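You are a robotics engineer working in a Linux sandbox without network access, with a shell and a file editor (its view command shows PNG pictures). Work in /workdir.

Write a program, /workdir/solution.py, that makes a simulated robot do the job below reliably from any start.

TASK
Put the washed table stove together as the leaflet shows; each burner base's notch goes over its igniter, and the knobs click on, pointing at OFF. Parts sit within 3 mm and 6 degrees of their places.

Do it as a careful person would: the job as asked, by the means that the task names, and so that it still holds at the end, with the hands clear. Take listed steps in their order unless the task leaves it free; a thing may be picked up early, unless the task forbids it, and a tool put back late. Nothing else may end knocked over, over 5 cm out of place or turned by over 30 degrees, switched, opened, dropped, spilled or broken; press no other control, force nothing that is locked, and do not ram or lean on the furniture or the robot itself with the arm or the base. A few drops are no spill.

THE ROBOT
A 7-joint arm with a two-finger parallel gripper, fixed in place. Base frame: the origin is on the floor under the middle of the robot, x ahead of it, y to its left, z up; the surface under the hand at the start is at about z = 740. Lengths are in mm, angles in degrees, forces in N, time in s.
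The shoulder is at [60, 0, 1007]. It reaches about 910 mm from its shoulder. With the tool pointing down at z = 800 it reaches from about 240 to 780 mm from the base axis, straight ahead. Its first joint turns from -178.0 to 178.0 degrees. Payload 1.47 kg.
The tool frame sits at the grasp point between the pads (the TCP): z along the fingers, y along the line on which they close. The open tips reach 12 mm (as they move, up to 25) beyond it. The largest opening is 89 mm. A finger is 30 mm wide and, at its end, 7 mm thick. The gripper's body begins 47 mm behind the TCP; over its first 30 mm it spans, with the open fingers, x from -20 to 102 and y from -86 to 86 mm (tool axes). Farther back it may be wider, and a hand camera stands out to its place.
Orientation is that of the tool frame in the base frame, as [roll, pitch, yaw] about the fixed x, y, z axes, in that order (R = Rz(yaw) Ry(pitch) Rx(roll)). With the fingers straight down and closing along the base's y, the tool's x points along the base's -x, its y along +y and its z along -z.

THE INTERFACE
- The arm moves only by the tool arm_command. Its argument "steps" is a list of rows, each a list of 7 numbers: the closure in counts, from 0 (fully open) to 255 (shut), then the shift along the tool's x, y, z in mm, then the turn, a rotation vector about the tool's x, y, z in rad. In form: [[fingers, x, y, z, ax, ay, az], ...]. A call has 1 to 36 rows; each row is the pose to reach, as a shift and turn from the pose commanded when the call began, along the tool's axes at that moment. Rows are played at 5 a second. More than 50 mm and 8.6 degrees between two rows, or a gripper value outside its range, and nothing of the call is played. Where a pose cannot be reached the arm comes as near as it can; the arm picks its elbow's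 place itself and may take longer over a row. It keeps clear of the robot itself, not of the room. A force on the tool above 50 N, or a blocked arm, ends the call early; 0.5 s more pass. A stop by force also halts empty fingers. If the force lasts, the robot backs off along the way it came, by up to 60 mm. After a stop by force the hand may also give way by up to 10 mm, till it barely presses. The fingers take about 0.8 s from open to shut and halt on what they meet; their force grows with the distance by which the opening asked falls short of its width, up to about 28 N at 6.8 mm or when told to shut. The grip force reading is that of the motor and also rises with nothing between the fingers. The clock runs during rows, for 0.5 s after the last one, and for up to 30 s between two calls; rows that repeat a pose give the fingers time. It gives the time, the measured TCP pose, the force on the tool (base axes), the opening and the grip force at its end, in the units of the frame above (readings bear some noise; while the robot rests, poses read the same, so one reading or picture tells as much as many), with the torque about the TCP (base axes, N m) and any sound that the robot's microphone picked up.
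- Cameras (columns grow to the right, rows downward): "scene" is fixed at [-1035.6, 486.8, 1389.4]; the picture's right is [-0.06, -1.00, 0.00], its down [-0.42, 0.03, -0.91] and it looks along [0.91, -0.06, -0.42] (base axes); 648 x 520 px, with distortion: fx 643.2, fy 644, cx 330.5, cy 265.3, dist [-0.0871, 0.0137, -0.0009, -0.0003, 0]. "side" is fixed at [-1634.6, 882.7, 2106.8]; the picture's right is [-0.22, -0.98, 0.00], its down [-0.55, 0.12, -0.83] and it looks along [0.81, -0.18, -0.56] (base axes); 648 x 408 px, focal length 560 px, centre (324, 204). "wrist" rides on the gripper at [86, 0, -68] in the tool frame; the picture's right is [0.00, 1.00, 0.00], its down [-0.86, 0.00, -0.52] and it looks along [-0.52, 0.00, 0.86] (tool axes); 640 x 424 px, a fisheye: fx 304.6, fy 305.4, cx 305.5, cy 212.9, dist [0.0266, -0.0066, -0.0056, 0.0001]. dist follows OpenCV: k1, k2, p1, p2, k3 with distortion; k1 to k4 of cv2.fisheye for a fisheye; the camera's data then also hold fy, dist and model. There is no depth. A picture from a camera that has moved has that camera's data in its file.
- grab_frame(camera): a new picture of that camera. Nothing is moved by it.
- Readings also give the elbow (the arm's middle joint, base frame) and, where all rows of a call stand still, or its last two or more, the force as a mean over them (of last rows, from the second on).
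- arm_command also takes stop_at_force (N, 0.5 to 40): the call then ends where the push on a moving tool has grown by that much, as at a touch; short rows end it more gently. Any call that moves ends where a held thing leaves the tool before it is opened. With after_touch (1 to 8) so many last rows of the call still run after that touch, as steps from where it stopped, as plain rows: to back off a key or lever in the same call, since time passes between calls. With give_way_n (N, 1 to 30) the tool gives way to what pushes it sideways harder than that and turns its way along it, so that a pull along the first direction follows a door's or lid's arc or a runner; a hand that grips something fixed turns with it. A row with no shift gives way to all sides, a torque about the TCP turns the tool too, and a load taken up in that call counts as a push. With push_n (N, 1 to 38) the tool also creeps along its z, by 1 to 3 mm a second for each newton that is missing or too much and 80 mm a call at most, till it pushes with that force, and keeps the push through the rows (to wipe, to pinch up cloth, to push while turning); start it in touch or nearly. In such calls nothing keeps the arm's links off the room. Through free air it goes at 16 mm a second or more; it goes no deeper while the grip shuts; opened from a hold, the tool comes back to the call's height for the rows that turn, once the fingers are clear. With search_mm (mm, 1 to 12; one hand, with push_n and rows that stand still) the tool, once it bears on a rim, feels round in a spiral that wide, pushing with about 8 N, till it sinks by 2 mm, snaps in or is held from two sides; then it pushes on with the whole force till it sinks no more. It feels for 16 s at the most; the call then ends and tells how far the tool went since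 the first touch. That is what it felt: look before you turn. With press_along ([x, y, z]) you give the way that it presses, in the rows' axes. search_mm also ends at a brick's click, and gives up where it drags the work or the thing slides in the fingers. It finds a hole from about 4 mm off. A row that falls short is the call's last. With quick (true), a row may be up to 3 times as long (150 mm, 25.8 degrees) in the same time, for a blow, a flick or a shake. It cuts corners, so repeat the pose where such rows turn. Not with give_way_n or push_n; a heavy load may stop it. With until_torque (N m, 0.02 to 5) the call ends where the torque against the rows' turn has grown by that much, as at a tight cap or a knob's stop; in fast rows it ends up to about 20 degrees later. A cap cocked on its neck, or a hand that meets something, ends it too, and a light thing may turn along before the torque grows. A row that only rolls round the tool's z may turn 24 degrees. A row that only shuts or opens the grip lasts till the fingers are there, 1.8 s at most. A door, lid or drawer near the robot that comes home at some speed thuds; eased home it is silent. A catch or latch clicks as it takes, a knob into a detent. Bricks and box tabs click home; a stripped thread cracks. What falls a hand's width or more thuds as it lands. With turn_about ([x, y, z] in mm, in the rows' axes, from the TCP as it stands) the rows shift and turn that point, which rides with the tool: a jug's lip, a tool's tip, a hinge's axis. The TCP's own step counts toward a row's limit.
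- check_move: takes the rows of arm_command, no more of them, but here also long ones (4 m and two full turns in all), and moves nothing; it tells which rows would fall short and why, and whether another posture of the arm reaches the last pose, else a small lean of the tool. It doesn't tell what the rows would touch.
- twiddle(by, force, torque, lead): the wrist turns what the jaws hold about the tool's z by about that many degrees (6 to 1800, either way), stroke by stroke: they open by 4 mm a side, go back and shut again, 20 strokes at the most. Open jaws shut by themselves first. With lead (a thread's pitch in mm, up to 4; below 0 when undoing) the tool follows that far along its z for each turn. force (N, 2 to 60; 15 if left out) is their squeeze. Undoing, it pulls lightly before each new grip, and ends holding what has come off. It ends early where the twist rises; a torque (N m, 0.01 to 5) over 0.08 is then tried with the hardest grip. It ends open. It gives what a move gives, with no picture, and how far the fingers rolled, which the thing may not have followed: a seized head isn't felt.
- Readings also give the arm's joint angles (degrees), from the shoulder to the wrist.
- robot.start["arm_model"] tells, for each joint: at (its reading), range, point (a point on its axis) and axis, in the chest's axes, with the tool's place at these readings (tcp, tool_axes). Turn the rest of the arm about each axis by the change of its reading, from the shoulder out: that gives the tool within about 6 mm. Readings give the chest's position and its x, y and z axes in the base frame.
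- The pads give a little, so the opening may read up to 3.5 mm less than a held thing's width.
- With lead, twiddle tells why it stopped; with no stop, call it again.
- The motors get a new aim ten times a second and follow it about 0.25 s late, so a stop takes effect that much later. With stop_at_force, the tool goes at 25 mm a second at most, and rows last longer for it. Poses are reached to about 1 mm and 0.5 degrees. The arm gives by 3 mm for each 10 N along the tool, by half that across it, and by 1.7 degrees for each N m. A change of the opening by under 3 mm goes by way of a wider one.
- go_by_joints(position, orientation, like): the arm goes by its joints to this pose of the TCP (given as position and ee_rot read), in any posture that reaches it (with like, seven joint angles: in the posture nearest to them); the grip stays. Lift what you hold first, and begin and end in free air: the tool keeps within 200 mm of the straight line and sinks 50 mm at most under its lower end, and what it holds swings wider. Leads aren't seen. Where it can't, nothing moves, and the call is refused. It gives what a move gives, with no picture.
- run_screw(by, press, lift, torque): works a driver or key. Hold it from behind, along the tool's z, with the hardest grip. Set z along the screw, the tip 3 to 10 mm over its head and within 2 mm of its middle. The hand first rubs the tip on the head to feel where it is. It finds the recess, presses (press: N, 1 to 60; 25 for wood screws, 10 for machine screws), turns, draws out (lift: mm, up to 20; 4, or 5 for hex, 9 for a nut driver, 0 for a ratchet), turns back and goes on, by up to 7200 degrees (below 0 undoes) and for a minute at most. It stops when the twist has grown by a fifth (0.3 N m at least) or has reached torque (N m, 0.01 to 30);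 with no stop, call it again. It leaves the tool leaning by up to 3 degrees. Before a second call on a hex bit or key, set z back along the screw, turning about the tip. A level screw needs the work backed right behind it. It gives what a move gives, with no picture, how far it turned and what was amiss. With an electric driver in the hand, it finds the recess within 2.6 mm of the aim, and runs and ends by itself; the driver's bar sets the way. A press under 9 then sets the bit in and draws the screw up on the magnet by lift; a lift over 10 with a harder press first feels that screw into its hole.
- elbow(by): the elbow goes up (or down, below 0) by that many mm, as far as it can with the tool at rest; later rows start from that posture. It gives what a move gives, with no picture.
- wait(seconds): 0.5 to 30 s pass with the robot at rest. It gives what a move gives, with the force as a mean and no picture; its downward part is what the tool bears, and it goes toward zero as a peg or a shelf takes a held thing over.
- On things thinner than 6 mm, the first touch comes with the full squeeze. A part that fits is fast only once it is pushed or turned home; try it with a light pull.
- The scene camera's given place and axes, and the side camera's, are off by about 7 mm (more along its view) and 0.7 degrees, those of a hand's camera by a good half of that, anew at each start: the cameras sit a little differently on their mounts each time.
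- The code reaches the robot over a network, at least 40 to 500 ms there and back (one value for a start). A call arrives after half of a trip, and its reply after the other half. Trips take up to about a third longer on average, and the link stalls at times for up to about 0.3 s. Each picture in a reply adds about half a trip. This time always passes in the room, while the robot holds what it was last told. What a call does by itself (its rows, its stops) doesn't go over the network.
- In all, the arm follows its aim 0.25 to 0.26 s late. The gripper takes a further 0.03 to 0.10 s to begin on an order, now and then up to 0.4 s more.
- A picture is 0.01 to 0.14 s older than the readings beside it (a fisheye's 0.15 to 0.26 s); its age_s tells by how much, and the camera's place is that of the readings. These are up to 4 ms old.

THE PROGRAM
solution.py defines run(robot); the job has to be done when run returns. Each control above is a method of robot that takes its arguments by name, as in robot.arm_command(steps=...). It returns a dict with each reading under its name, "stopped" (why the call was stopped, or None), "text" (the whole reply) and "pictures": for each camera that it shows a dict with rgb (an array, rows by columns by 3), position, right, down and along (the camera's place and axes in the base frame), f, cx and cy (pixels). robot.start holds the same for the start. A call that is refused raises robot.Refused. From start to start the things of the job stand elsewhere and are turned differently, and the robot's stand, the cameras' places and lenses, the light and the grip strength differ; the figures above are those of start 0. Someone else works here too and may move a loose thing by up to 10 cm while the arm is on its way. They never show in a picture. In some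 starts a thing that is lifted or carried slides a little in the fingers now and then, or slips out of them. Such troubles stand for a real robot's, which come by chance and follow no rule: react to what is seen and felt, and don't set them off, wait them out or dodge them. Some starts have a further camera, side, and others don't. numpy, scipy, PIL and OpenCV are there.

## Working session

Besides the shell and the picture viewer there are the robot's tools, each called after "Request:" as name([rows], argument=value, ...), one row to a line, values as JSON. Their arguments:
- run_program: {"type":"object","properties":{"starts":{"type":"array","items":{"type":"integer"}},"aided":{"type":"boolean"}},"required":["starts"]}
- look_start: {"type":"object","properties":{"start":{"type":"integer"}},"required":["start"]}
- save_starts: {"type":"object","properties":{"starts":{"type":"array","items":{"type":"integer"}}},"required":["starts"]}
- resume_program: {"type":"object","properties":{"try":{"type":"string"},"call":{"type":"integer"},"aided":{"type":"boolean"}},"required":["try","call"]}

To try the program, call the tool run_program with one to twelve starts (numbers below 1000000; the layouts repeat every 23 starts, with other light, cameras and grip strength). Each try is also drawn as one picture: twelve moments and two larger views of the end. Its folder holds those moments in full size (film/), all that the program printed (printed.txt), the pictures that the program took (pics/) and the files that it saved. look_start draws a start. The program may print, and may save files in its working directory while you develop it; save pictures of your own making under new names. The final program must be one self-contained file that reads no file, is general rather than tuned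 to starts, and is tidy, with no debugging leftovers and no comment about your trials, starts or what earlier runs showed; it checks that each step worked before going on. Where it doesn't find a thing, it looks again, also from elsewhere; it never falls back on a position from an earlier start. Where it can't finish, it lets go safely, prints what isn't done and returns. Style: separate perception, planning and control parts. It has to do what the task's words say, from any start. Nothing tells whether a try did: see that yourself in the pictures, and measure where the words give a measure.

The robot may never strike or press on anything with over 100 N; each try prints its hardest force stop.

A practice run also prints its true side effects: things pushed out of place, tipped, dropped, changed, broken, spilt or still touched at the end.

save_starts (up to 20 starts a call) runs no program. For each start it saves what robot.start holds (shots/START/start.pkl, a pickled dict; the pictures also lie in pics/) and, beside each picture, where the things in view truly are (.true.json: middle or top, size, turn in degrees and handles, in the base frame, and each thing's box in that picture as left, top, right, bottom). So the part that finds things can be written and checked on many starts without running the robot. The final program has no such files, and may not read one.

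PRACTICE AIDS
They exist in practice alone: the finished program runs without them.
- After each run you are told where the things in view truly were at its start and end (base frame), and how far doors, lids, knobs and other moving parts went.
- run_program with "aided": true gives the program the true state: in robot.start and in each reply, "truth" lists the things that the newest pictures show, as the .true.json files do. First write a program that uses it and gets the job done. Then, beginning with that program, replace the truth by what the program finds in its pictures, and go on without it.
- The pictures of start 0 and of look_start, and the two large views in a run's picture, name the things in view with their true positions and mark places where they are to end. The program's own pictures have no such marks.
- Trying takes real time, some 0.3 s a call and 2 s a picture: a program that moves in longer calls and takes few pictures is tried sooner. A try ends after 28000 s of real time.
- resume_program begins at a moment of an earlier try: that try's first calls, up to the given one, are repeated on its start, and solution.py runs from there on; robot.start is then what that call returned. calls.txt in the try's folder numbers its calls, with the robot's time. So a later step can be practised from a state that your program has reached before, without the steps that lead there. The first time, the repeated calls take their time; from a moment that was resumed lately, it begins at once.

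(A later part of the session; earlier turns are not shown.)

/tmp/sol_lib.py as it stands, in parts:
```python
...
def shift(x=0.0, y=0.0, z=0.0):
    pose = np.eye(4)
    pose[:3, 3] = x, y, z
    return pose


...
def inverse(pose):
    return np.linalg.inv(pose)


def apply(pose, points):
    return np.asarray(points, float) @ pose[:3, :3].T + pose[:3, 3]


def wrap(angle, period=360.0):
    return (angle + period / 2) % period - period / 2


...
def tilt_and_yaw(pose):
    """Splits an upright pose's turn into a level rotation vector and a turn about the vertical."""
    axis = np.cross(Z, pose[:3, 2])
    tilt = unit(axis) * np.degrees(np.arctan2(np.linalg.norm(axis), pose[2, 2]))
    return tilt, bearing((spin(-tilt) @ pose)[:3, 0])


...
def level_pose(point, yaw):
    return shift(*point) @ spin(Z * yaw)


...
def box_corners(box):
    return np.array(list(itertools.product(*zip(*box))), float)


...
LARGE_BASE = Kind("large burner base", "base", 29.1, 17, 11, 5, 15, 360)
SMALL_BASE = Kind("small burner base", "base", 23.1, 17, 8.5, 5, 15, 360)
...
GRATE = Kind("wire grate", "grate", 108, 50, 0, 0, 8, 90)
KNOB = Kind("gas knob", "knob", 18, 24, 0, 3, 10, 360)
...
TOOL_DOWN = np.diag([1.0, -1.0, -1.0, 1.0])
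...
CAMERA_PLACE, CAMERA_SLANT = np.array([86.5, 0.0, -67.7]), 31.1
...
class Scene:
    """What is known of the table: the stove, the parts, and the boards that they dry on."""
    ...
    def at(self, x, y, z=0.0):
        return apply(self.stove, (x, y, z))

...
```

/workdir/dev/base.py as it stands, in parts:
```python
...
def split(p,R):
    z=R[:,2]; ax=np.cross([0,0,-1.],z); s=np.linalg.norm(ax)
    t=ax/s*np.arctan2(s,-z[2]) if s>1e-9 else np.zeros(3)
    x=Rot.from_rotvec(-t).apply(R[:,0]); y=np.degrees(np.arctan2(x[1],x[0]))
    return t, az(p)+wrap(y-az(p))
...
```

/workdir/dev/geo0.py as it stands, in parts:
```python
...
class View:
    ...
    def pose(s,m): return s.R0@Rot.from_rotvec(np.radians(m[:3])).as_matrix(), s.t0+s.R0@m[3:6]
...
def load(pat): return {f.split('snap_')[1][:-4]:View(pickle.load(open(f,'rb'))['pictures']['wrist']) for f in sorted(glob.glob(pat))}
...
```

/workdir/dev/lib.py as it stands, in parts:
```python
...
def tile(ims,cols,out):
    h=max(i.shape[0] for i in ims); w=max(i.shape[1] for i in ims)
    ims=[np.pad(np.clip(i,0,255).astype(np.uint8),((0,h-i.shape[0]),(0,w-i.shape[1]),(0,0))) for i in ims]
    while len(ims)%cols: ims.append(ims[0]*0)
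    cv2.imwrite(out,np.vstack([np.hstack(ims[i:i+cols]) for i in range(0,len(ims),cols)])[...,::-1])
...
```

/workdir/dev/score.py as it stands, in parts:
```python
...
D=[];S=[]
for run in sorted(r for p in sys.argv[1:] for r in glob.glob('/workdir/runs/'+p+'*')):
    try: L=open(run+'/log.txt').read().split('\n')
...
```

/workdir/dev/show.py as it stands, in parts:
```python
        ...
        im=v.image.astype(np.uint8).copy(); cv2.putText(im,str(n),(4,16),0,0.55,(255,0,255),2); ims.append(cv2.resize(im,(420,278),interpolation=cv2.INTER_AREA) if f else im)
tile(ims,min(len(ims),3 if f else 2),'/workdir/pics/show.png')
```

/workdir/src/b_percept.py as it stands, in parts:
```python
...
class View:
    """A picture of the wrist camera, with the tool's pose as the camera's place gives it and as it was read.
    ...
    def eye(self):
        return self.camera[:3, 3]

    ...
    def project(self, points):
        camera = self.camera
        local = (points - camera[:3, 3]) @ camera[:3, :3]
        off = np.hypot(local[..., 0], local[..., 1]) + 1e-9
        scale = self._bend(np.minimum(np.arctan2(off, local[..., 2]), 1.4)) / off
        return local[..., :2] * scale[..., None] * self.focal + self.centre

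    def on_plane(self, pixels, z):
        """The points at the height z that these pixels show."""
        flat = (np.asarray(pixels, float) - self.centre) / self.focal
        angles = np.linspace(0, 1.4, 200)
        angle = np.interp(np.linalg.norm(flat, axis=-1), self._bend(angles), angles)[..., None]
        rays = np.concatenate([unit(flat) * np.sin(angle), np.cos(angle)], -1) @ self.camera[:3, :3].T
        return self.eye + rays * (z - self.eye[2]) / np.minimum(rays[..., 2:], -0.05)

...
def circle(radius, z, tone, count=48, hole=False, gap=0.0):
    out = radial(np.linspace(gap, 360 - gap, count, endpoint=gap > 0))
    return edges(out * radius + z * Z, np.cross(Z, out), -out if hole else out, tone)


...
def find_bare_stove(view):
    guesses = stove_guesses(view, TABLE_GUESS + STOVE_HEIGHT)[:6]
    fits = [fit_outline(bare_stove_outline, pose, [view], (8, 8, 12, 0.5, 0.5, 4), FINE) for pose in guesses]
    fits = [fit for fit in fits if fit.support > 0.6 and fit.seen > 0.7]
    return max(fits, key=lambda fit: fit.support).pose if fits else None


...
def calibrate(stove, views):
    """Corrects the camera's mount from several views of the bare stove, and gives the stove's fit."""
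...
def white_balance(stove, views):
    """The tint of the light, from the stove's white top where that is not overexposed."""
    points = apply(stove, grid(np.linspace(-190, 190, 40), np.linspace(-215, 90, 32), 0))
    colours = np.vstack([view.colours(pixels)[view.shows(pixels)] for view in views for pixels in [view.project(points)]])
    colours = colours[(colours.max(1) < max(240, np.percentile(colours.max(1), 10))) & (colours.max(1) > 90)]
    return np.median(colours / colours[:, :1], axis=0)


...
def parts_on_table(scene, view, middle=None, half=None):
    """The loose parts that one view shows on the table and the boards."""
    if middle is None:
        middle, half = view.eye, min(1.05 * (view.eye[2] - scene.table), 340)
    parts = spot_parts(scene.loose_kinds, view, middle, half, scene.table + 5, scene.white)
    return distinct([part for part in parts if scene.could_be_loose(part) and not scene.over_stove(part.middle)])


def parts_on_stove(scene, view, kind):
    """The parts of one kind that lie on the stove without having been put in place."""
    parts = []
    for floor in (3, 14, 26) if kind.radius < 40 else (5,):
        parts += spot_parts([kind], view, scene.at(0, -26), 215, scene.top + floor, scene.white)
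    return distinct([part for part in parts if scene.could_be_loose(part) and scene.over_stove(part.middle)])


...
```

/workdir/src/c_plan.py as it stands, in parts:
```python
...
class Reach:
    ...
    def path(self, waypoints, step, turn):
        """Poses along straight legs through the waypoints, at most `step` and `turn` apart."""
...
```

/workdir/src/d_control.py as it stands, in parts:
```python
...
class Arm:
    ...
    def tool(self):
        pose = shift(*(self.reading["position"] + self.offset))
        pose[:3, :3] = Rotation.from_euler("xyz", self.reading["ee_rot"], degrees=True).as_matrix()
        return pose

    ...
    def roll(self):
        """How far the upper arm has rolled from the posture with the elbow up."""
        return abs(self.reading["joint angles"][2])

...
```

Request:
run_program(starts=[134,137,130], aided=true)

```text
start 134: the program ran to its end; ended at 611 s after 305 calls; force stops 0; side effects: none; picture: runs/029_start134/film.png
truly, at the start (base frame, mm): table stove middle [297.0, 396.0, 783.0], turned -45.0 degrees; drip pan middle [-93.0, 650.0, 755.0], turned -4.0 degrees; large burner base middle [89.0, 557.0, 756.0], turned -70.0 degrees; large flame ring middle [149.0, 617.0, 754.0], turned -45.0 degrees; large burner cap middle [209.0, 677.0, 755.0], turned -45.0 degrees; wire grate middle [75.0, 742.0, 773.0], turned -45.0 degrees; drip pan middle [513.0, 18.0, 755.0], turned -77.0 degrees; small burner base middle [438.0, 185.0, 756.0], turned -156.0 degrees; small flame ring middle [642.0, 364.0, 746.0], turned 31.0 degrees; small burner cap middle [564.0, 297.0, 755.0], turned -45.0 degrees; wire grate middle [717.0, 178.0, 770.0], turned 10.0 degrees; gas knob middle [-16.0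, 449.0, 752.0], turned -65.0 degrees; gas knob middle [393.0, 82.0, 760.0], turned 83.0 degrees; small burner board middle [544.0, 141.0, 744.0], turned -45.0 degrees
truly, at the end (base frame, mm): table stove middle [297.0, 396.0, 783.0], turned -45.0 degrees; drip pan middle [241.0, 478.0, 813.0], turned -34.0 degrees; large burner base middle [240.0, 478.0, 820.0], turned -45.0 degrees; large flame ring middle [240.0, 478.0, 829.0], turned -60.0 degrees; large burner cap middle [240.0, 478.0, 836.0], turned -30.0 degrees; wire grate middle [239.0, 478.0, 831.0], turned -45.0 degrees; drip pan middle [378.0, 340.0, 813.0], turned -32.0 degrees; small burner base middle [379.0, 340.0, 820.0], turned -46.0 degrees; small flame ring middle [379.0, 340.0, 829.0], turned 120.0 degrees; small burner cap middle [379.0, 340.0, 836.0], turned -15.0 degrees; wire grate middle [378.0, 340.0, 831.0], turned 45.0 degrees; gas knob middle [156.0, 393.0, 821.0], turned -45.0 degrees; gas knob middle [294.0, 255.0, 821.0], turned -44.0 degrees; table stove leaflet middle [513.0, 614.0, 873.0], turned -40.0 degrees; large burner board middle [53.0, 657.0, 744.0], turned -45.0 degrees; small burner board middle [544.0, 141.0, 744.0], turned -45.0 degrees
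Trouble with the left large flame ring: it is no longer where it was.
Trouble with the right wire grate: it is no longer where it was.
The stove is put together.

start 137: the program ran to its end; ended at 566 s after 278 calls; force stops 0; side effects: none; picture: runs/029_start137/film.png
truly, at the start (base frame, mm): table stove middle [261.0, 431.0, 783.0], turned -45.0 degrees; drip pan middle [-155.0, 695.0, 755.0], turned 34.0 degrees; large burner base middle [5.0, 543.0, 756.0], turned -122.0 degrees; large flame ring middle [103.0, 639.0, 754.0], turned -45.0 degrees; large burner cap middle [163.0, 699.0, 755.0], turned -45.0 degrees; wire grate middle [29.0, 764.0, 773.0], turned -45.0 degrees; drip pan middle [470.0, 19.0, 755.0], turned -7.0 degrees; small burner base middle [376.0, 188.0, 756.0], turned 94.0 degrees; small flame ring middle [505.0, 301.0, 754.0], turned 179.0 degrees; small burner cap middle [575.0, 352.0, 751.0], turned -168.0 degrees; wire grate middle [657.0, 199.0, 772.0], turned -5.0 degrees; gas knob middle [-33.0, 472.0, 757.0], turned 59.0 degrees; gas knob middle [258.0, 174.0, 752.0], turned 11.0 degrees; small burner board middle [509.0, 177.0, 744.0], turned -45.0 degrees
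truly, at the end (base frame, mm): table stove middle [261.0, 431.0, 783.0], turned -45.0 degrees; drip pan middle [204.0, 514.0, 813.0], turned 19.0 degrees; large burner base middle [205.0, 513.0, 820.0], turned -45.0 degrees; large flame ring middle [205.0, 514.0, 829.0], turned -75.0 degrees; large burner cap middle [205.0, 513.0, 836.0], turned -45.0 degrees; wire grate middle [205.0, 513.0, 831.0], turned -45.0 degrees; drip pan middle [343.0, 374.0, 813.0], turned 38.0 degrees; small burner base middle [343.0, 374.0, 820.0], turned -45.0 degrees; small flame ring middle [344.0, 375.0, 829.0], turned -120.0 degrees; small burner cap middle [345.0, 376.0, 836.0], turned -165.0 degrees; wire grate middle [344.0, 374.0, 831.0], turned 45.0 degrees; gas knob middle [120.0, 429.0, 821.0], turned -45.0 degrees; gas knob middle [259.0, 290.0, 821.0], turned -45.0 degrees; table stove leaflet middle [463.0, 636.0, 873.0], turned -40.0 degrees; small burner board middle [509.0, 177.0, 744.0], turned -45.0 degrees; large burner board middle [7.0, 679.0, 744.0], turned -45.0 degrees
The stove is put together.

start 130: the program ran to its end; ended at 563 s after 305 calls; force stops 0; side effects: none; picture: runs/029_start130/film.png
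truly, at the start (base frame, mm): table stove middle [439.0, 20.0, 783.0], turned -90.0 degrees; drip pan middle [295.0, 473.0, 755.0], turned 106.0 degrees; large burner base middle [390.0, 279.0, 756.0], turned -115.0 degrees; large flame ring middle [475.0, 279.0, 754.0], turned -90.0 degrees; large burner cap middle [559.0, 279.0, 755.0], turned -90.0 degrees; wire grate middle [511.0, 420.0, 773.0], turned -90.0 degrees; drip pan middle [340.0, -477.0, 754.0], turned -164.0 degrees; small burner base middle [361.0, -356.0, 756.0], turned 4.0 degrees; small flame ring middle [475.0, -239.0, 754.0], turned -90.0 degrees; small burner cap middle [649.0, -290.0, 747.0], turned 49.0 degrees; wire grate middle [541.0, -462.0, 771.0], turned 14.0 degrees; gas knob middle [264.0, 253.0, 757.0], turned -74.0 degrees; gas knob middle [280.0, -221.0, 760.0], turned -37.0 degrees; table stove leaflet middle [737.0, -16.0, 873.0], turned -97.0 degrees; large burner board middle [435.0, 375.0, 744.0], turned -90.0 degrees
truly, at the end (base frame, mm): table stove middle [439.0, 20.0, 783.0], turned -90.0 degrees; drip pan middle [459.0, 119.0, 813.0], turned 61.0 degrees; large burner base middle [457.0, 119.0, 820.0], turned -90.0 degrees; large flame ring middle [458.0, 119.0, 829.0], turned -151.0 degrees; large burner cap middle [458.0, 118.0, 836.0], turned -105.0 degrees; wire grate middle [458.0, 118.0, 831.0], turned -90.0 degrees; drip pan middle [459.0, -78.0, 813.0], turned -119.0 degrees; small burner base middle [458.0, -78.0, 820.0], turned -91.0 degrees; small flame ring middle [458.0, -78.0, 829.0], turned -45.0 degrees; small burner cap middle [458.0, -78.0, 836.0], turned 124.0 degrees; wire grate middle [459.0, -78.0, 831.0], turned 0.0 degrees; gas knob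 middle [338.0, 118.0, 821.0], turned -90.0 degrees; gas knob middle [338.0, -78.0, 821.0], turned -90.0 degrees; table stove leaflet middle [737.0, -16.0, 873.0], turned -97.0 degrees; small burner board middle [435.0, -335.0, 744.0], turned -90.0 degrees; large burner board middle [435.0, 375.0, 744.0], turned -90.0 degrees
Trouble with the left large burner base: the arm was stopped in row 4: the held thing left the tool; the commanded pose is now the measured one.
The stove is put together.
```

```bash
cd /workdir; R=runs/027_start134; cat $R/pics/$(ls $R/pics | grep json | sed -n 20p); echo; ls $R/pics | grep png | tr '\n' ' ' | sed 's/_wrist.png//g' | cut -c1-1500; echo; sed -n 95,140p $R/calls.txt | tr '\n' ';'; cat runs/029_start134/log.txt | grep -n 'known\|NOGRASP\|==\|second' | head -30
```

```text
{"position": [321.5, 542.5, 941.9], "right": [0.9427, -0.3338, -0.0018], "down": [-0.2845, -0.8062, 0.5187], "along": [-0.1746, -0.4885, -0.855], "f": 304.6, "cx": 305.5, "cy": 212.9, "fy": 305.4, "dist": [0.0266, -0.0066, -0.0056, 0.0001], "model": "fisheye", "age_s": 0.181}
000_scene.png 000_side.png 000 002 005 007 010 012 015 017 020 024 027 030 033 036 039 041 047 051 057 060 062 066 070 075 078 085 087 089 092 095 103 105 108 110 113 117 124 126 129 131 135 139 145 147 149 151 154 156 159 161 163 166 168 170 173 175 177 179 181 184 186 188 191 193 195 197 200 202 204 206 209 211 213 216 218 220 222 225 227 230 232 234 237 239 241 243 245 248 250 252 254 256 259 261 263 265 267 269 272 274 276 278 280 283 285 287 289 291 293 296 298 300 302 304 307 309 311 313 315 317 319 322 324 326 328 330 332 335 337 339 341 343 345 347 349 351 354 356 358 360 362 364 366 369 371 373 375 377 379 381 383 386 388 390 392 394 396 398 400 403 405 407 409 411 413 415 417 420 422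 424 426 428 430 432 434 437 440 442 445 448 450 452 454 456 458 461 464 466 

95 211.9 s arm_command;96 214.1 s arm_command;97 216.1 s arm_command;98 216.3 s grab_frame;99 222.3 s arm_command;100 222.6 s grab_frame;101 228.3 s arm_command;102 228.6 s grab_frame;103 232.9 s arm_command;104 233.2 s grab_frame;105 234.8 s arm_command;106 237.4 s arm_command;107 239.2 s arm_command;108 239.5 s grab_frame;109 241.3 s arm_command;110 244.6 s arm_command;111 244.9 s grab_frame;112 246.2 s arm_command;113 251.0 s arm_command;114 252.6 s arm_command;115 254.6 s arm_command;116 254.8 s grab_frame;117 256.8 s arm_command;118 257.1 s grab_frame;119 259.9 s arm_command;120 260.2 s grab_frame;121 266.9 s arm_command;122 267.1 s grab_frame;123 277.1 s arm_command;124 277.4 s grab_frame;125 287.8 s arm_command;126 288.1 s grab_frame;127 298.1 s arm_command;128 298.4 s grab_frame;129 302.9 s arm_command;130 303.1 s grab_frame;131 310.0 s arm_command;132 310.3 s grab_frame;133 318.6 s arm_command;134 318.9 s grab_frame;135 327.2 s arm_command;136 327.4 s grab_frame;137 334.1 s arm_command;138 334.3 s grab_frame;139 341.8 s arm_command;140 342.0 s grab_frame;3:v12 == drip pan 0 70.20 12
4:v12  known [([514.0, 18.0, 747.0], 0.95), ([-92.0, 650.0, 744.0], 0.73)]
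6:v14  second err(1.5 -0.5 0.0 y0 t0.0/0) 0.87 1.00 z 7.98 cost 0.00 10 wind 1.72
13:v19 == drip pan 1 111.10 12
14:v19  known [([514.0, 18.0, 747.0], 0.95)]
18:v21  second err(1.3 0.0 0.0 y-0 t0.0/0) 0.94 1.00 z 8.00 cost 0.00 10 wind 0.57
25:v26 == large burner base 0 150.30 12
26:v26  known [([90.0, 557.0, 748.0], 0.98)]
28:v28  second err(1.0 -0.4 0.5 y-0 t0.0/0) 0.86 1.00 z 7.99 cost 0.34 14 wind 73.02
35:v32 == small burner base 1 187.30 12
36:v32  known [([439.0, 185.0, 748.0], 0.83)]
38:v34  second err(1.2 -0.2 0.6 y-0 t0.0/0) 0.96 1.00 z 8.01 cost 0.03 14 wind -72.25
45:v38 == large flame ring 0 225.70 12
46:v38  known [([150.0, 617.0, 748.0], 0.95)]
50:v40  second err(57.7 28.1 0.1 y0 t0.0/0) 0.00 1.00 z 8.01 cost 0.00 14 wind 28.29
52:v40 == large flame ring 0 244.80 12
53:v40  known [([150.0, 616.0, 748.0], 1.0)]
57:v45  second err(1.2 -0.7 0.1 y-0 t0.0/0) 1.00 1.00 z 8.02 cost 0.00 14 wind 3.22
64:v49 == small flame ring 1 289.60 12
65:v49  known [([643.0, 364.0, 739.0], 0.86)]
67:v51  second err(1.1 0.0 0.0 y-0 t0.0/0) 0.98 1.00 z 0.01 cost 1.60 14 wind -81.86
75:v55 == large burner cap 0 339.20 12
76:v55  known [([209.0, 676.0, 749.0], 0.99)]
78:v57  second err(0.5 -0.8 0.0 y0 t0.0/0) 0.90 1.00 z 7.99 cost 0.00 14 wind -17.58
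84:v61 == small burner cap 1 370.90 12
85:v61  known [([567.0, 304.0, 739.0], 0.89)]
87:v63  second err(1.2 -0.4 0.0 y-0 t0.0/0) 0.54 1.00 z 7.99 cost 0.00 14 wind -10.54
94:v67 == wire grate 0 406.10 12
95:v67  known [([716.0, 177.0, 746.0], 0.88), ([76.0, 742.0, 747.0], 0.74)]
97:v69  second err(0.9 -0.1 0.1 y0 t0.0/0) 0.91 1.00 z 8.03 cost 0.00 16 wind 1.29
```

```bash
cd /workdir; cat > dev/rp.py <<'EOF'
# offline views from an unaided run's pics
from lib import *
import json
from PIL import Image
def runviews(run):
    run=glob.glob('/workdir/runs/'+run+'*')[0]; V={}; mount=np.eye(4)
    c,s=np.cos(np.radians(CAMERA_SLANT)),np.sin(np.radians(CAMERA_SLANT))
    M=shift(*CAMERA_PLACE); M[:3,:3]=np.array([[0,1,0],[-c,0,-s],[-s,0,c]]).T
    for f in sorted(glob.glob(run+'/pics/*_wrist.json')):
        n=int(os.path.basename(f)[:3]); d=json.load(open(f)); d['rgb']=np.array(Image.open(f[:-4]+'png').convert('RGB'))
        C=shift(*d['position']); C[:3,:3]=np.array([d[k] for k in('right','down','along')]).T
        T=C@inverse(M); v=View(d,T,T,89,mount); v.n=n; V[n]=v
    return V
def setup(V):
    ns=sorted(V)[1:]
    for i,n in enumerate(ns):
        st=find_bare_stove(V[n])
        if st is not None: break
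    cal=[V[n] for n in ns[i+1:i+7]]
    fit=calibrate(st,cal); sc=Scene(fit.pose); sc.white=white_balance(fit.pose,cal)
    for v in V.values(): v.scene=sc
    return sc,ns[i+7:]
def showv(V,ns,cols=2,scale=1):
    ims=[]
    for n in ns:
        im=V[n].image.astype(np.uint8).copy()
        if scale!=1: im=cv2.resize(im,None,fx=scale,fy=scale,interpolation=cv2.INTER_AREA)
        cv2.putText(im,str(n),(4,16),0,0.55,(255,0,255),2); ims.append(im)
    tile(ims,cols,'/workdir/pics/show.png')
def desc(ps): return [(p.kind.name.replace(' burner','').replace(' flame',''),np.round(p.pose[:3,3]).astype(int).tolist(),round(float(p.support),2)) for p in ps]
EOF
cd dev; cat > t30.py <<'EOF'
from rp import *
V=runviews('027_start134'); sc,ns=setup(V); print(sc.stove[:3,3],sc.white,ns[:6])
for n in ns[:5]: print(n,desc(parts_on_table(sc,V[n])))
for n in ns:
    if 129<n<215:
        v=V[n]; print(n,np.round(v.tool[:3,3]),'looks at',np.round(v.on_plane(v.centre,750)))
showv(V,[ns[0],ns[1],135,139,145,147],3,0.66)
EOF
python3 t30.py
```

```text
[310.42 408.37 806.14] [1.   0.9  0.81] [24, 27, 30, 33, 36, 39]
24 [('drip pan', [514, 18, 747], 0.94), ('small base', [439, 184, 749], 0.97), ('gas knob', [393, 82, 745], 0.97), ('small cap', [567, 305, 738], 0.89), ('small ring', [642, 362, 740], 0.73)]
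27 [('small base', [440, 185, 749], 0.94), ('wire grate', [719, 177, 744], 0.87), ('small ring', [643, 364, 739], 0.86), ('small cap', [563, 297, 748], 0.72), ('small cap', [398, 81, 746], 0.59)]
30 [('gas knob', [398, 79, 743], 0.88)]
33 [('wire grate', [76, 742, 748], 0.96), ('large cap', [211, 676, 746], 0.94), ('large base', [90, 556, 747], 0.93), ('large ring', [150, 616, 747], 0.87), ('drip pan', [-94, 648, 744], 0.67), ('gas knob', [-15, 449, 744], 0.78)]
36 [('large base', [90, 557, 748], 0.98), ('gas knob', [-15, 447, 736], 0.97), ('large ring', [152, 617, 745], 0.86), ('drip pan', [-92, 650, 744], 0.71), ('wire grate', [76, 743, 748], 0.85), ('large cap', [215, 678, 743], 0.84)]
131 [ 12. 593. 812.] looks at [ 17. 595. 750.]
135 [ 11. 593. 772.] looks at [ 35. 611. 750.]
139 [241. 480. 867.] looks at [232. 453. 750.]
145 [242. 478. 875.] looks at [230. 445. 750.]
147 [222. 424. 876.] looks at [227. 435. 750.]
149 [249. 462. 883.] looks at [266. 429. 750.]
151 [419. 131. 810.] looks at [430. 154. 750.]
154 [388. 159. 953.] looks at [386. 156. 750.]
156 [421. 131. 813.] looks at [431. 155. 750.]
159 [386. 159. 953.] looks at [385. 155. 750.]
161 [467.  59. 927.] looks at [470.  57. 750.]
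163 [616. 211. 927.] looks at [619. 210. 750.]
166 [209. 233. 927.] looks at [211. 236. 750.]
168 [108. 689. 928.] looks at [111. 691. 750.]
170 [-22. 564. 928.] looks at [-20. 566. 750.]
173 [201. 403. 941.] looks at [203. 401. 750.]
175 [330. 305. 877.] looks at [341. 313. 750.]
177 [376. 332. 881.] looks at [378. 316. 750.]
179 [380. 282. 879.] looks at [382. 294. 750.]
181 [380. 330. 880.] looks at [358. 323. 750.]
184 [466.  60. 929.] looks at [468.  58. 750.]
186 [619. 209. 927.] looks at [621. 206. 750.]
188 [210. 234. 925.] looks at [212. 237. 750.]
191 [109. 692. 925.] looks at [113. 695. 750.]
193 [-21. 565. 927.] looks at [-20. 567. 750.]
195 [200. 402. 943.] looks at [203. 400. 750.]
197 [361. 261. 943.] looks at [364. 261. 750.]
200 [-12. 443. 925.] looks at [-10. 445. 750.]
202 [ 96. 563. 927.] looks at [ 99. 565. 750.]
204 [207. 727. 926.] looks at [210. 729. 750.]
206 [ 30. 776. 915.] looks at [ 31. 808. 750.]
209 [-128.  633.  928.] looks at [-126.  636.  750.]
211 [123. 323. 925.] looks at [123. 326. 750.]
213 [306. 138. 927.] looks at [306. 141. 750.]
```

View /workdir/pics/show.png

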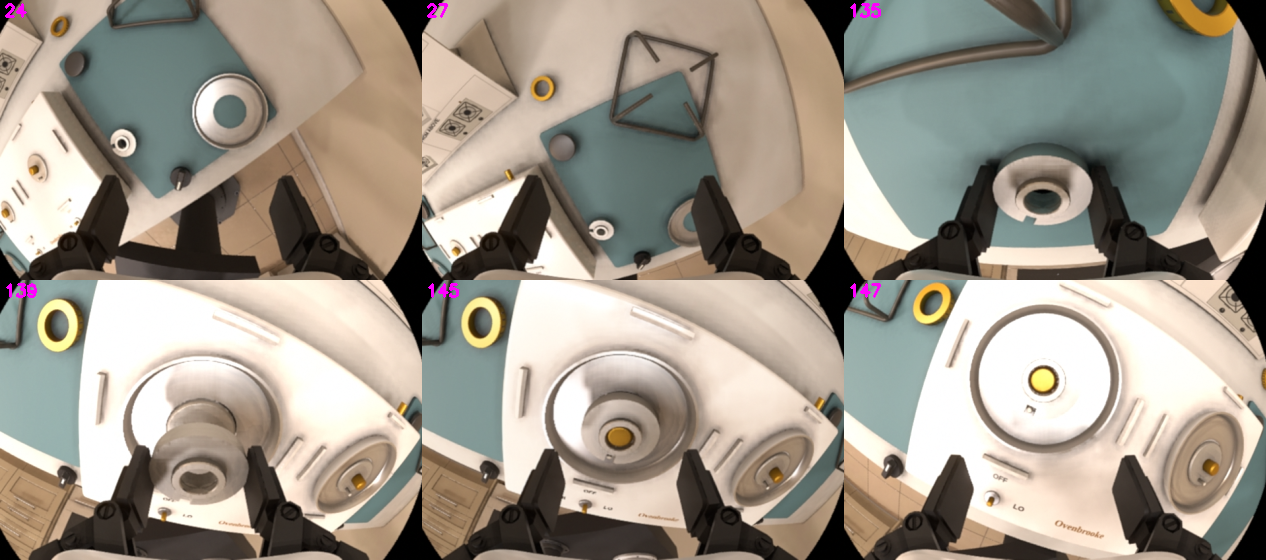

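```bash
cd /workdir/dev; cat > t31.py <<'EOF'
from rp import *
V=runviews('027_start134'); sc,ns=setup(V)
for n in (151,154,156,159,161,163,166,173,175,177,179,181): print(n,desc(parts_on_table(sc,V[n])), desc(parts_on_stove(sc,V[n],SMALL_BASE)))
showv(V,[151,154,156,159,161,175],3,0.66)
EOF
python3 t31.py
```

```text
151 [('small base', [439, 185, 748], 1.0), ('gas knob', [394, 81, 748], 0.89)] []
154 [('gas knob', [393, 80, 744], 0.97), ('small base', [440, 185, 750], 0.94)] [('small base', [383, 329, 813], 0.73), ('small base', [276, 427, 833], 0.53), ('small base', [247, 460, 812], 0.37)]
156 [('small base', [439, 185, 748], 1.0), ('gas knob', [394, 81, 749], 0.89)] []
159 [('small base', [440, 185, 750], 0.99), ('gas knob', [393, 80, 744], 0.98)] [('small base', [384, 329, 813], 0.7), ('small base', [277, 423, 837], 0.56), ('small base', [254, 453, 813], 0.46)]
161 [('small base', [439, 185, 748], 0.96), ('gas knob', [392, 82, 745], 0.93), ('small cap', [567, 303, 743], 0.82)] [('small base', [401, 299, 828], 0.64)]
163 [('small base', [440, 185, 749], 0.93), ('small ring', [642, 365, 738], 0.88), ('wire grate', [719, 178, 743], 0.78), ('small cap', [561, 298, 745], 0.64)] []
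166 [('small cap', [389, 81, 746], 0.5)] [('small base', [367, 336, 813], 0.64)]
173 [('large ring', [149, 618, 746], 0.9), ('gas knob', [-18, 448, 737], 0.9)] [('small base', [369, 347, 814], 0.7)]
175 [('small cap', [574, 295, 741], 0.88), ('small base', [440, 185, 748], 0.87)] [('small base', [267, 452, 839], 0.63), ('small base', [379, 340, 820], 0.62)]
177 [('small cap', [568, 295, 745], 0.81)] [('small base', [381, 345, 812], 0.68)]
179 [('small base', [439, 185, 748], 0.9), ('small cap', [574, 295, 741], 0.84)] [('small base', [380, 340, 815], 0.68)]
181 [('small cap', [572, 293, 740], 0.86), ('small base', [440, 185, 748], 0.85)] [('small base', [385, 342, 812], 0.74), ('small base', [280, 459, 837], 0.65)]
```

View /workdir/pics/show.png

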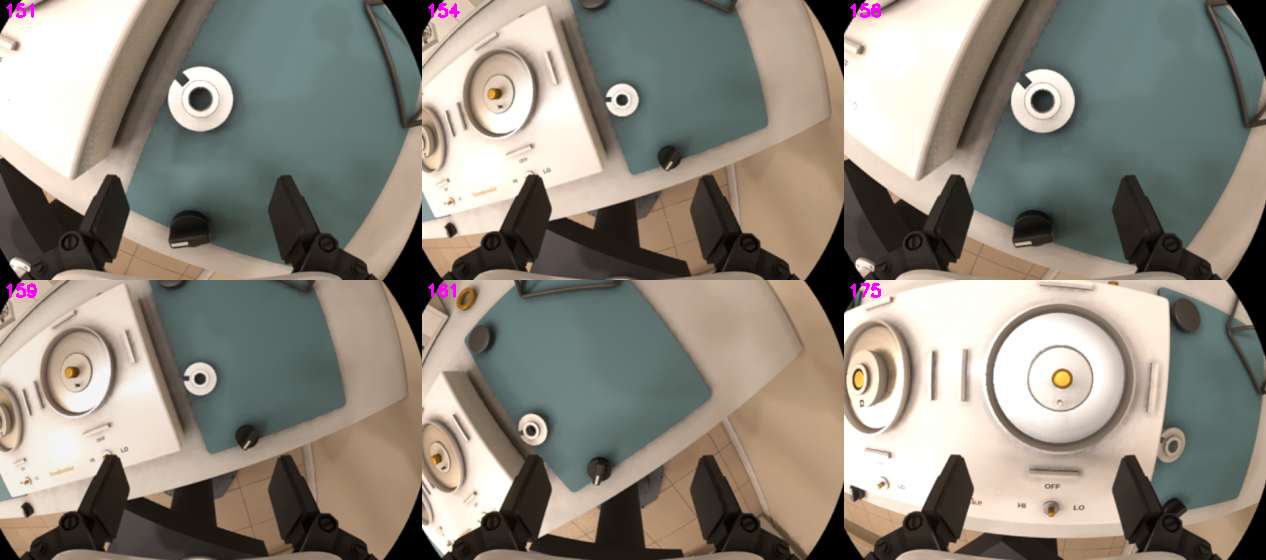

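```bash
cd /workdir/dev; cat > t32.py <<'EOF'
from rp import *
V=runviews('027_start134'); sc,ns=setup(V)
print('right burner',sc.at(98,0))
for n in ns:
    if 84<n<132: print(n,np.round(V[n].tool[:3,3]),desc(parts_on_stove(sc,V[n],LARGE_BASE)))
V=runviews('027_start137'); sc,ns=setup(V)
print('137')
for n in ns[:5]: print(n,desc([p for p in parts_on_table(sc,V[n]) if p.kind in (GRATE,KNOB)]))
V=runviews('027_start130'); sc,ns=setup(V)
print('130',sc.stove[:3,3])
for n in ns:
    if n>150: print(n,np.round(apply(inverse(sc.stove),V[n].tool[:3,3])).astype(int).tolist(),end=' ')
EOF
python3 t32.py; cd ../runs/027_start130/film; ls; python3 - <<'EOF'
import cv2,glob,numpy as np
fs=sorted(glob.glob('*.png')); ims=[cv2.imread(f) for f in fs]; print(ims[0].shape)
EOF
```

```text
right burner [379.79 339.14 806.13]
85 [333. 372. 878.] []
87 [339. 298. 892.] []
89 [252. 356. 923.] []
92 [ 34. 559. 814.] []
95 [ 89. 557. 812.] []
103 [ 32. 560. 817.] []
105 [ 74. 558. 824.] []
108 [ 88. 500. 954.] [('large base', [355, 354, 819], 0.51)]
110 [-30. 558. 818.] []
113 [  6. 603. 812.] []
117 [  7. 604. 772.] []
124 [160. 457. 957.] [('large base', [376, 343, 802], 0.66)]
126 [  9. 548. 956.] [('large base', [232, 480, 806], 0.58)]
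129 [-26. 549. 819.] []
131 [ 12. 593. 812.] []
137
22 []
25 [('wire grate', [659, 198, 745], 0.87)]
28 [('gas knob', [-32, 475, 743], 0.89), ('gas knob', [258, 171, 739], 0.86)]
31 [('wire grate', [29, 763, 748], 0.94)]
34 [('gas knob', [-30, 472, 746], 0.96), ('wire grate', [29, 763, 747], 0.92)]
130 [457.91  19.29 805.93]
154 [-98, 1, 82] 156 [-81, -55, 77] 158 [276, -37, -4] 160 [259, 16, 7] 165 [259, 17, -32] 168 [96, 1, 63] 175 [99, 1, 82] 177 [50, -32, 71] 179 [-271, 52, 5] 181 [-260, 100, 8] 186 [-259, 103, -32] 189 [-98, -1, 70] 196 [-99, 0, 89] 198 [-82, -55, 85] 200 [286, 140, -5] 202 [306, 184, 2] 205 [302, 181, 1] 210 [286, 139, -3] 212 [308, 190, 2] 217 [311, 190, -39] 220 [99, 0, 73] 226 [97, 0, 92] 228 [131, -46, 80] 231 [-361, 13, 90] 233 [-362, 17, 32] 237 [-363, 16, -6] 240 [-62, -37, 74] 246 [-58, -40, 93] 248 [-46, -28, 144] 250 [445, 40, 85] 252 [457, 37, 25] 254 [458, 38, 29] 259 [457, 37, -10] 262 [61, -38, 73] 267 [60, -37, 87] 269 [51, -33, 143] 272 [-266, -236, -1] 275 [-235, -208, 14] 279 [-234, -203, -24] 282 [-98, -120, 65] 290 [-98, -115, 81] 293 [-152, -144, 59] 296 [281, -220, 2] 298 [241, -179, 19] 302 [240, -179, -21] 305 [97, -119, 66] 313 [98, -120, 80] 316 [153, -138, 61] 318 [-1, -77, 118] 320 [-82, -56, 86] 323 [-84, -8, 92] 325 [-47, -28, 143] 327 [-111, -4, 144] 329 [145, 34, 78] 331 [114, 10, 89] 333 [109, -15, 89] 335 [131, -49, 144] 337 [86, 2, 145] 00_0s.png
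01_26s.png
02_55s.png
03_84s.png
04_121s.png
05_157s.png
06_189s.png
07_241s.png
08_304s.png
09_380s.png
10_447s.png
11_544s.png
(400, 640, 3)
```

View /workdir/runs/027_start130/film.png

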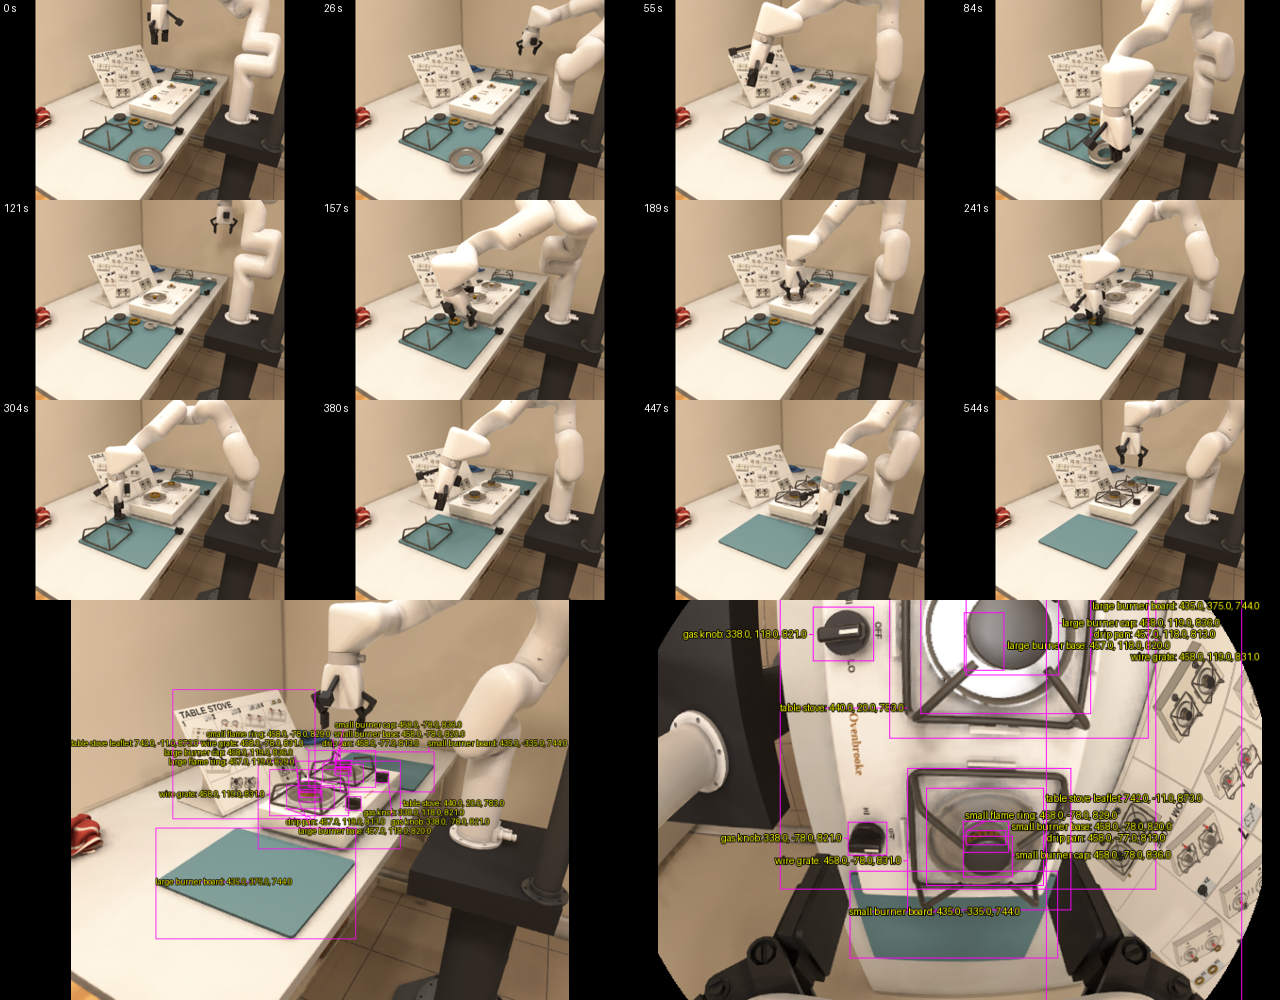

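```bash
cd /workdir/dev; cat > t33.py <<'EOF'
from rp import *
V=runviews('027_start137'); sc,ns=setup(V)
for n in ns:
    if 150<n<300: print(n,np.round(apply(inverse(sc.stove),V[n].tool[:3,3])).astype(int).tolist(),end=' ')
print()
for n in ns:
    if 150<n<215 and apply(inverse(sc.stove),V[n].tool[:3,3])[0]<-200: print(n,desc(parts_on_table(sc,V[n])))
V=runviews('027_start130'); sc,ns=setup(V)
for n in (200,202,205,210,212,217):
    T=inverse(sc.stove)@V[n].tool; print(n,T[:3,3],tilt_and_yaw(T@TOOL_DOWN))
showv(V,[200,202,205,210,212,217],3,0.66)
EOF
python3 t33.py
```

```text
152 [-98, -1, 81] 154 [-70, -50, 76] 156 [295, 16, 1] 159 [265, 62, 7] 163 [263, 62, -32] 166 [97, -1, 61] 172 [98, -2, 84] 174 [107, -59, 71] 176 [-268, 45, 8] 179 [-259, 102, 8] 186 [-266, 42, 10] 189 [-243, 99, 16] 191 [-223, 54, 146] 193 [-269, -18, 13] 195 [-266, 38, 7] 200 [-264, 37, -33] 203 [-99, -3, 68] 209 [-98, -1, 88] 213 [-68, -51, 84] 215 [230, 108, 5] 217 [279, 160, 8] 222 [277, 156, -32] 226 [99, 0, 76] 232 [99, -18, 92] 236 [106, -58, 78] 238 [418, 48, 90] 240 [441, 50, 37] 244 [440, 48, -4] 248 [-62, -38, 73] 253 [-60, -37, 91] 255 [-70, -50, 144] 257 [-357, 15, 87] 259 [-357, 11, 33] 264 [-364, 14, -6] 267 [135, -39, 72] 272 [141, -43, 92] 274 [143, -36, 145] 276 [240, -207, -8] 281 [174, -194, 0] 285 [180, -202, -38] 289 [-98, -120, 57] 296 [-94, -113, 67] 298 [-64, -165, 56] 
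176 [('large cap', [163, 698, 748], 1.0), ('wire grate', [31, 762, 745], 0.61)]
179 [('large cap', [162, 694, 746], 0.8)]
186 [('large cap', [113, 656, 747], 0.79), ('wire grate', [28, 765, 745], 0.7)]
189 [('large cap', [115, 653, 747], 0.8)]
191 [('large cap', [115, 657, 750], 0.99), ('wire grate', [29, 763, 746], 0.68), ('small base', [373, 633, 749], 0.62)]
193 [('large cap', [115, 657, 748], 1.0), ('wire grate', [29, 763, 747], 0.61)]
195 [('large cap', [116, 653, 746], 0.73)]
200 []
200 [286.01 140.23  -4.95] (array([17.78, -8.65,  0.  ]), 63.76177169202861)
202 [306.21 184.49   2.33] (array([ 7.42, -6.47,  0.  ]), 49.96799326017363)
205 [301.69 180.87   1.4 ] (array([12.06, -9.41,  0.  ]), 49.92881866881556)
210 [285.85 138.64  -3.14] (array([17.95, -9.18,  0.  ]), 63.28942687936713)
212 [308.38 190.46   1.85] (array([-0.  ,  0.24,  0.  ]), 49.57663111803479)
217 [311.4  189.75 -38.71] (array([ 0.08, -0.13,  0.  ]), 49.577640041019905)
```

View /workdir/pics/show.png

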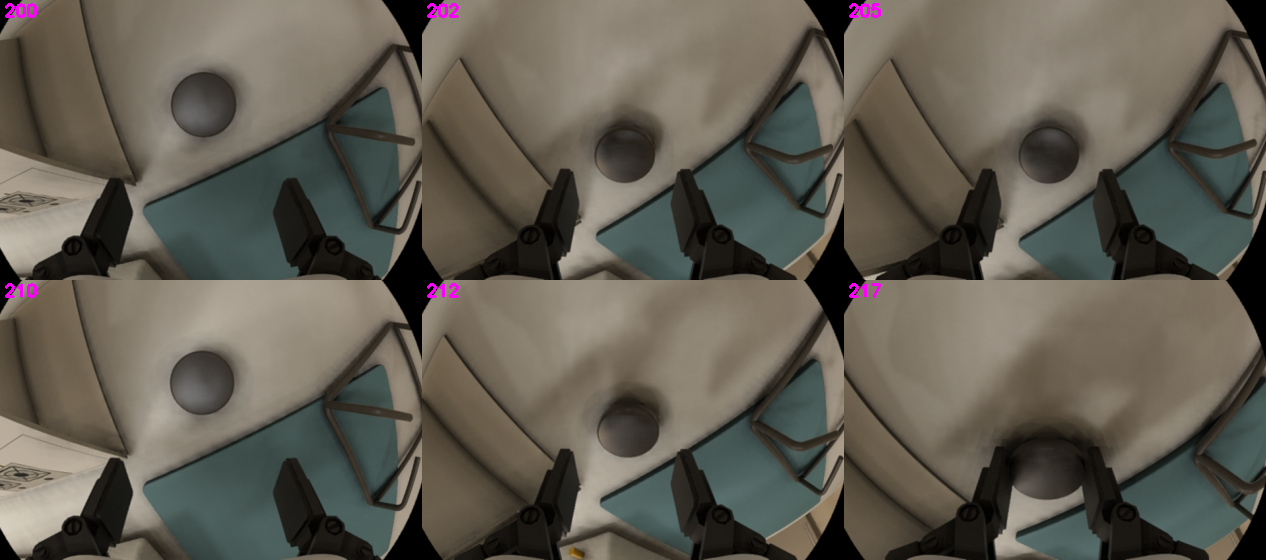

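```bash
cd /workdir/dev; cat > t34.py <<'EOF'
from lib import *
import json
L={}
for f in glob.glob('/workdir/shots/*/pics/*.true.json'):
    s=int(f.split('/')[3]); d=json.load(open(f)); d=d if isinstance(d,list) else d.get('things',d)
    for t in d: L.setdefault(s,{})[(t['name'],tuple(t['centre']))]=t
for run in glob.glob('/workdir/runs/02[0-4]*')+glob.glob('/workdir/runs/018*'):
    s=int(run.split('start')[1])%23
    for n in range(1,13):
        try: T=pickle.load(open(run+'/v%03d.pkl'%n,'rb'))['truth'] or []
        except Exception: continue
        for t in T:
            if 'leaflet' in t['name'] or t['name']=='table stove': L.setdefault(s,{})[(t['name'],tuple(t['centre']))]=t
pickle.dump(L,open('layouts.pkl','wb'))
for s in sorted(L):
    st=[t for t in L[s].values() if t['name']=='table stove'][0]; S=level_pose(st['centre'],st['yaw'])@shift(y=18.5)
    lf=[t for t in L[s].values() if 'leaflet' in t['name']]
    if not lf: print(s,'none'); continue
    lf=lf[0]
    if s==0: print(lf)
    back=[(t['name'].split()[-1],np.round(apply(inverse(S),t['centre'])[:2]).astype(int).tolist()) for t in L[s].values() if t['name'].split()[-1] in('cap','ring','base','knob','pan') and apply(inverse(S),t['centre'])[1]>120]
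    print(s,np.round(apply(inverse(S),lf['centre'])[:2]),wrap(lf['yaw']-st['yaw']),back)
EOF
python3 t34.py
```

```text
0 none
1 [  9. 292.] 13.0 [('cap', [290, 199])]
2 [ -5. 271.] 1.0 [('ring', [258, 200]), ('cap', [256, 125])]
3 [ 41. 300.] -9.0 [('cap', [301, 133])]
4 [ 50. 278.] 6.0 []
5 none
6 [ 40. 304.] 5.0 [('cap', [-259, 121])]
7 [ 36. 290.] 0.0 [('cap', [305, 202])]
8 [ -6. 291.] 8.0 []
9 [  4. 267.] 1.0 [('ring', [286, 175])]
10 [ -6. 264.] 3.0 [('cap', [256, 206])]
11 [ -0. 252.] 0.0 [('cap', [253, 184])]
12 [ 52. 318.] 5.0 [('cap', [-250, 129]), ('cap', [268, 120])]
13 [ 21. 290.] 9.0 []
14 none
15 [ 37. 278.] -7.0 [('cap', [311, 190])]
16 [ 59. 279.] 8.0 []
17 [ -8. 298.] 5.0 []
18 [ -4. 272.] -1.0 []
19 [ -1. 288.] 5.0 [('ring', [267, 203])]
20 [ -3. 253.] -1.0 [('cap', [263, 213])]
21 [ 18. 308.] -2.0 [('cap', [-251, 144])]
22 [ -2. 269.] 5.0 [('cap', [278, 148])]
```

```bash
cd /workdir/dev; cat > t35.py <<'EOF'
from rp import *
L=pickle.load(open('layouts.pkl','rb'))
print([t for t in L[15].values() if 'leaflet' in t['name']][0])
V=runviews('027_start130'); sc,ns=setup(V)
# draw guess of the panel
lf=[t for t in L[15].values() if 'leaflet' in t['name']][0]; P=level_pose(lf['centre'],lf['yaw']); sx,sy,sz=lf['size']
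ims=[]
for n in [sorted(V)[1],sorted(V)[2],ns[1],200]:
    v=V[n]; im=v.image.astype(np.uint8).copy()
    C=box_corners([(-sx/2,-sy/2,-sz/2),(sx/2,sy/2,sz/2)])
    for a,b in itertools.combinations(C,2):
        if (a!=b).sum()==1:
            px=v.project(apply(P,np.linspace(a,b,30))); cv2.polylines(im,[px.round().astype(np.int32)],False,(255,0,0),1)
    ims.append(im)
tile(ims,2,'/workdir/pics/show.png')
EOF
python3 t35.py
```

```text
{'name': 'table stove leaflet', 'centre': [737.0, -17.0, 873.0], 'size': [420.0, 193.0, 265.0], 'yaw': -97.0, 'tilt': 0, 'foot_top_z': [740.0, 1005.0]}
```

View /workdir/pics/show.png

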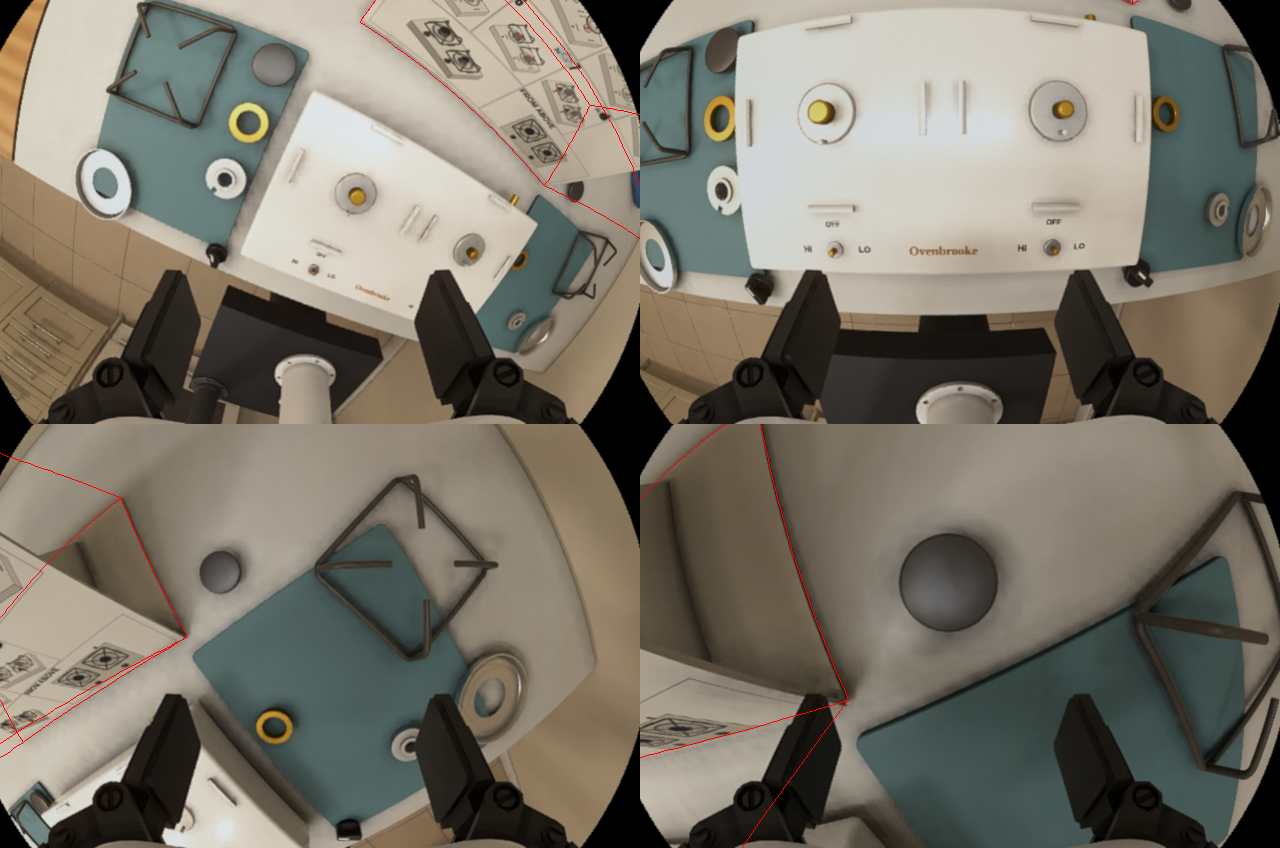

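```bash
cd /workdir/dev; cat > t36.py <<'EOF'
from rp import *
L=pickle.load(open('layouts.pkl','rb'))
ims=[]
for run,s in (('027_start130',15),('027_start135',20)):
    V=runviews(run); sc,ns=setup(V)
    lf=[t for t in L[s].values() if 'leaflet' in t['name']][0]; P=level_pose((*lf['centre'][:2],740),lf['yaw'])
    for n in sorted(V)[1:8]+ns[:5]:
        v=V[n]; im=v.image.astype(np.uint8).copy()
        C=np.array([(-210,-96.5,1),(210,-96.5,1),(210,37,265),(-210,37,265)])
        for a,b in zip(C,np.roll(C,1,0)):
            px=v.project(apply(P,np.linspace(a,b,16)))
            for p in px: cv2.circle(im,tuple(p.round().astype(int)),2,(255,0,0),-1)
        ims.append(cv2.resize(im,None,fx=0.5,fy=0.5,interpolation=cv2.INTER_AREA))
tile(ims,4,'/workdir/pics/show.png')
EOF
python3 t36.py
```

```text
(no output)
```

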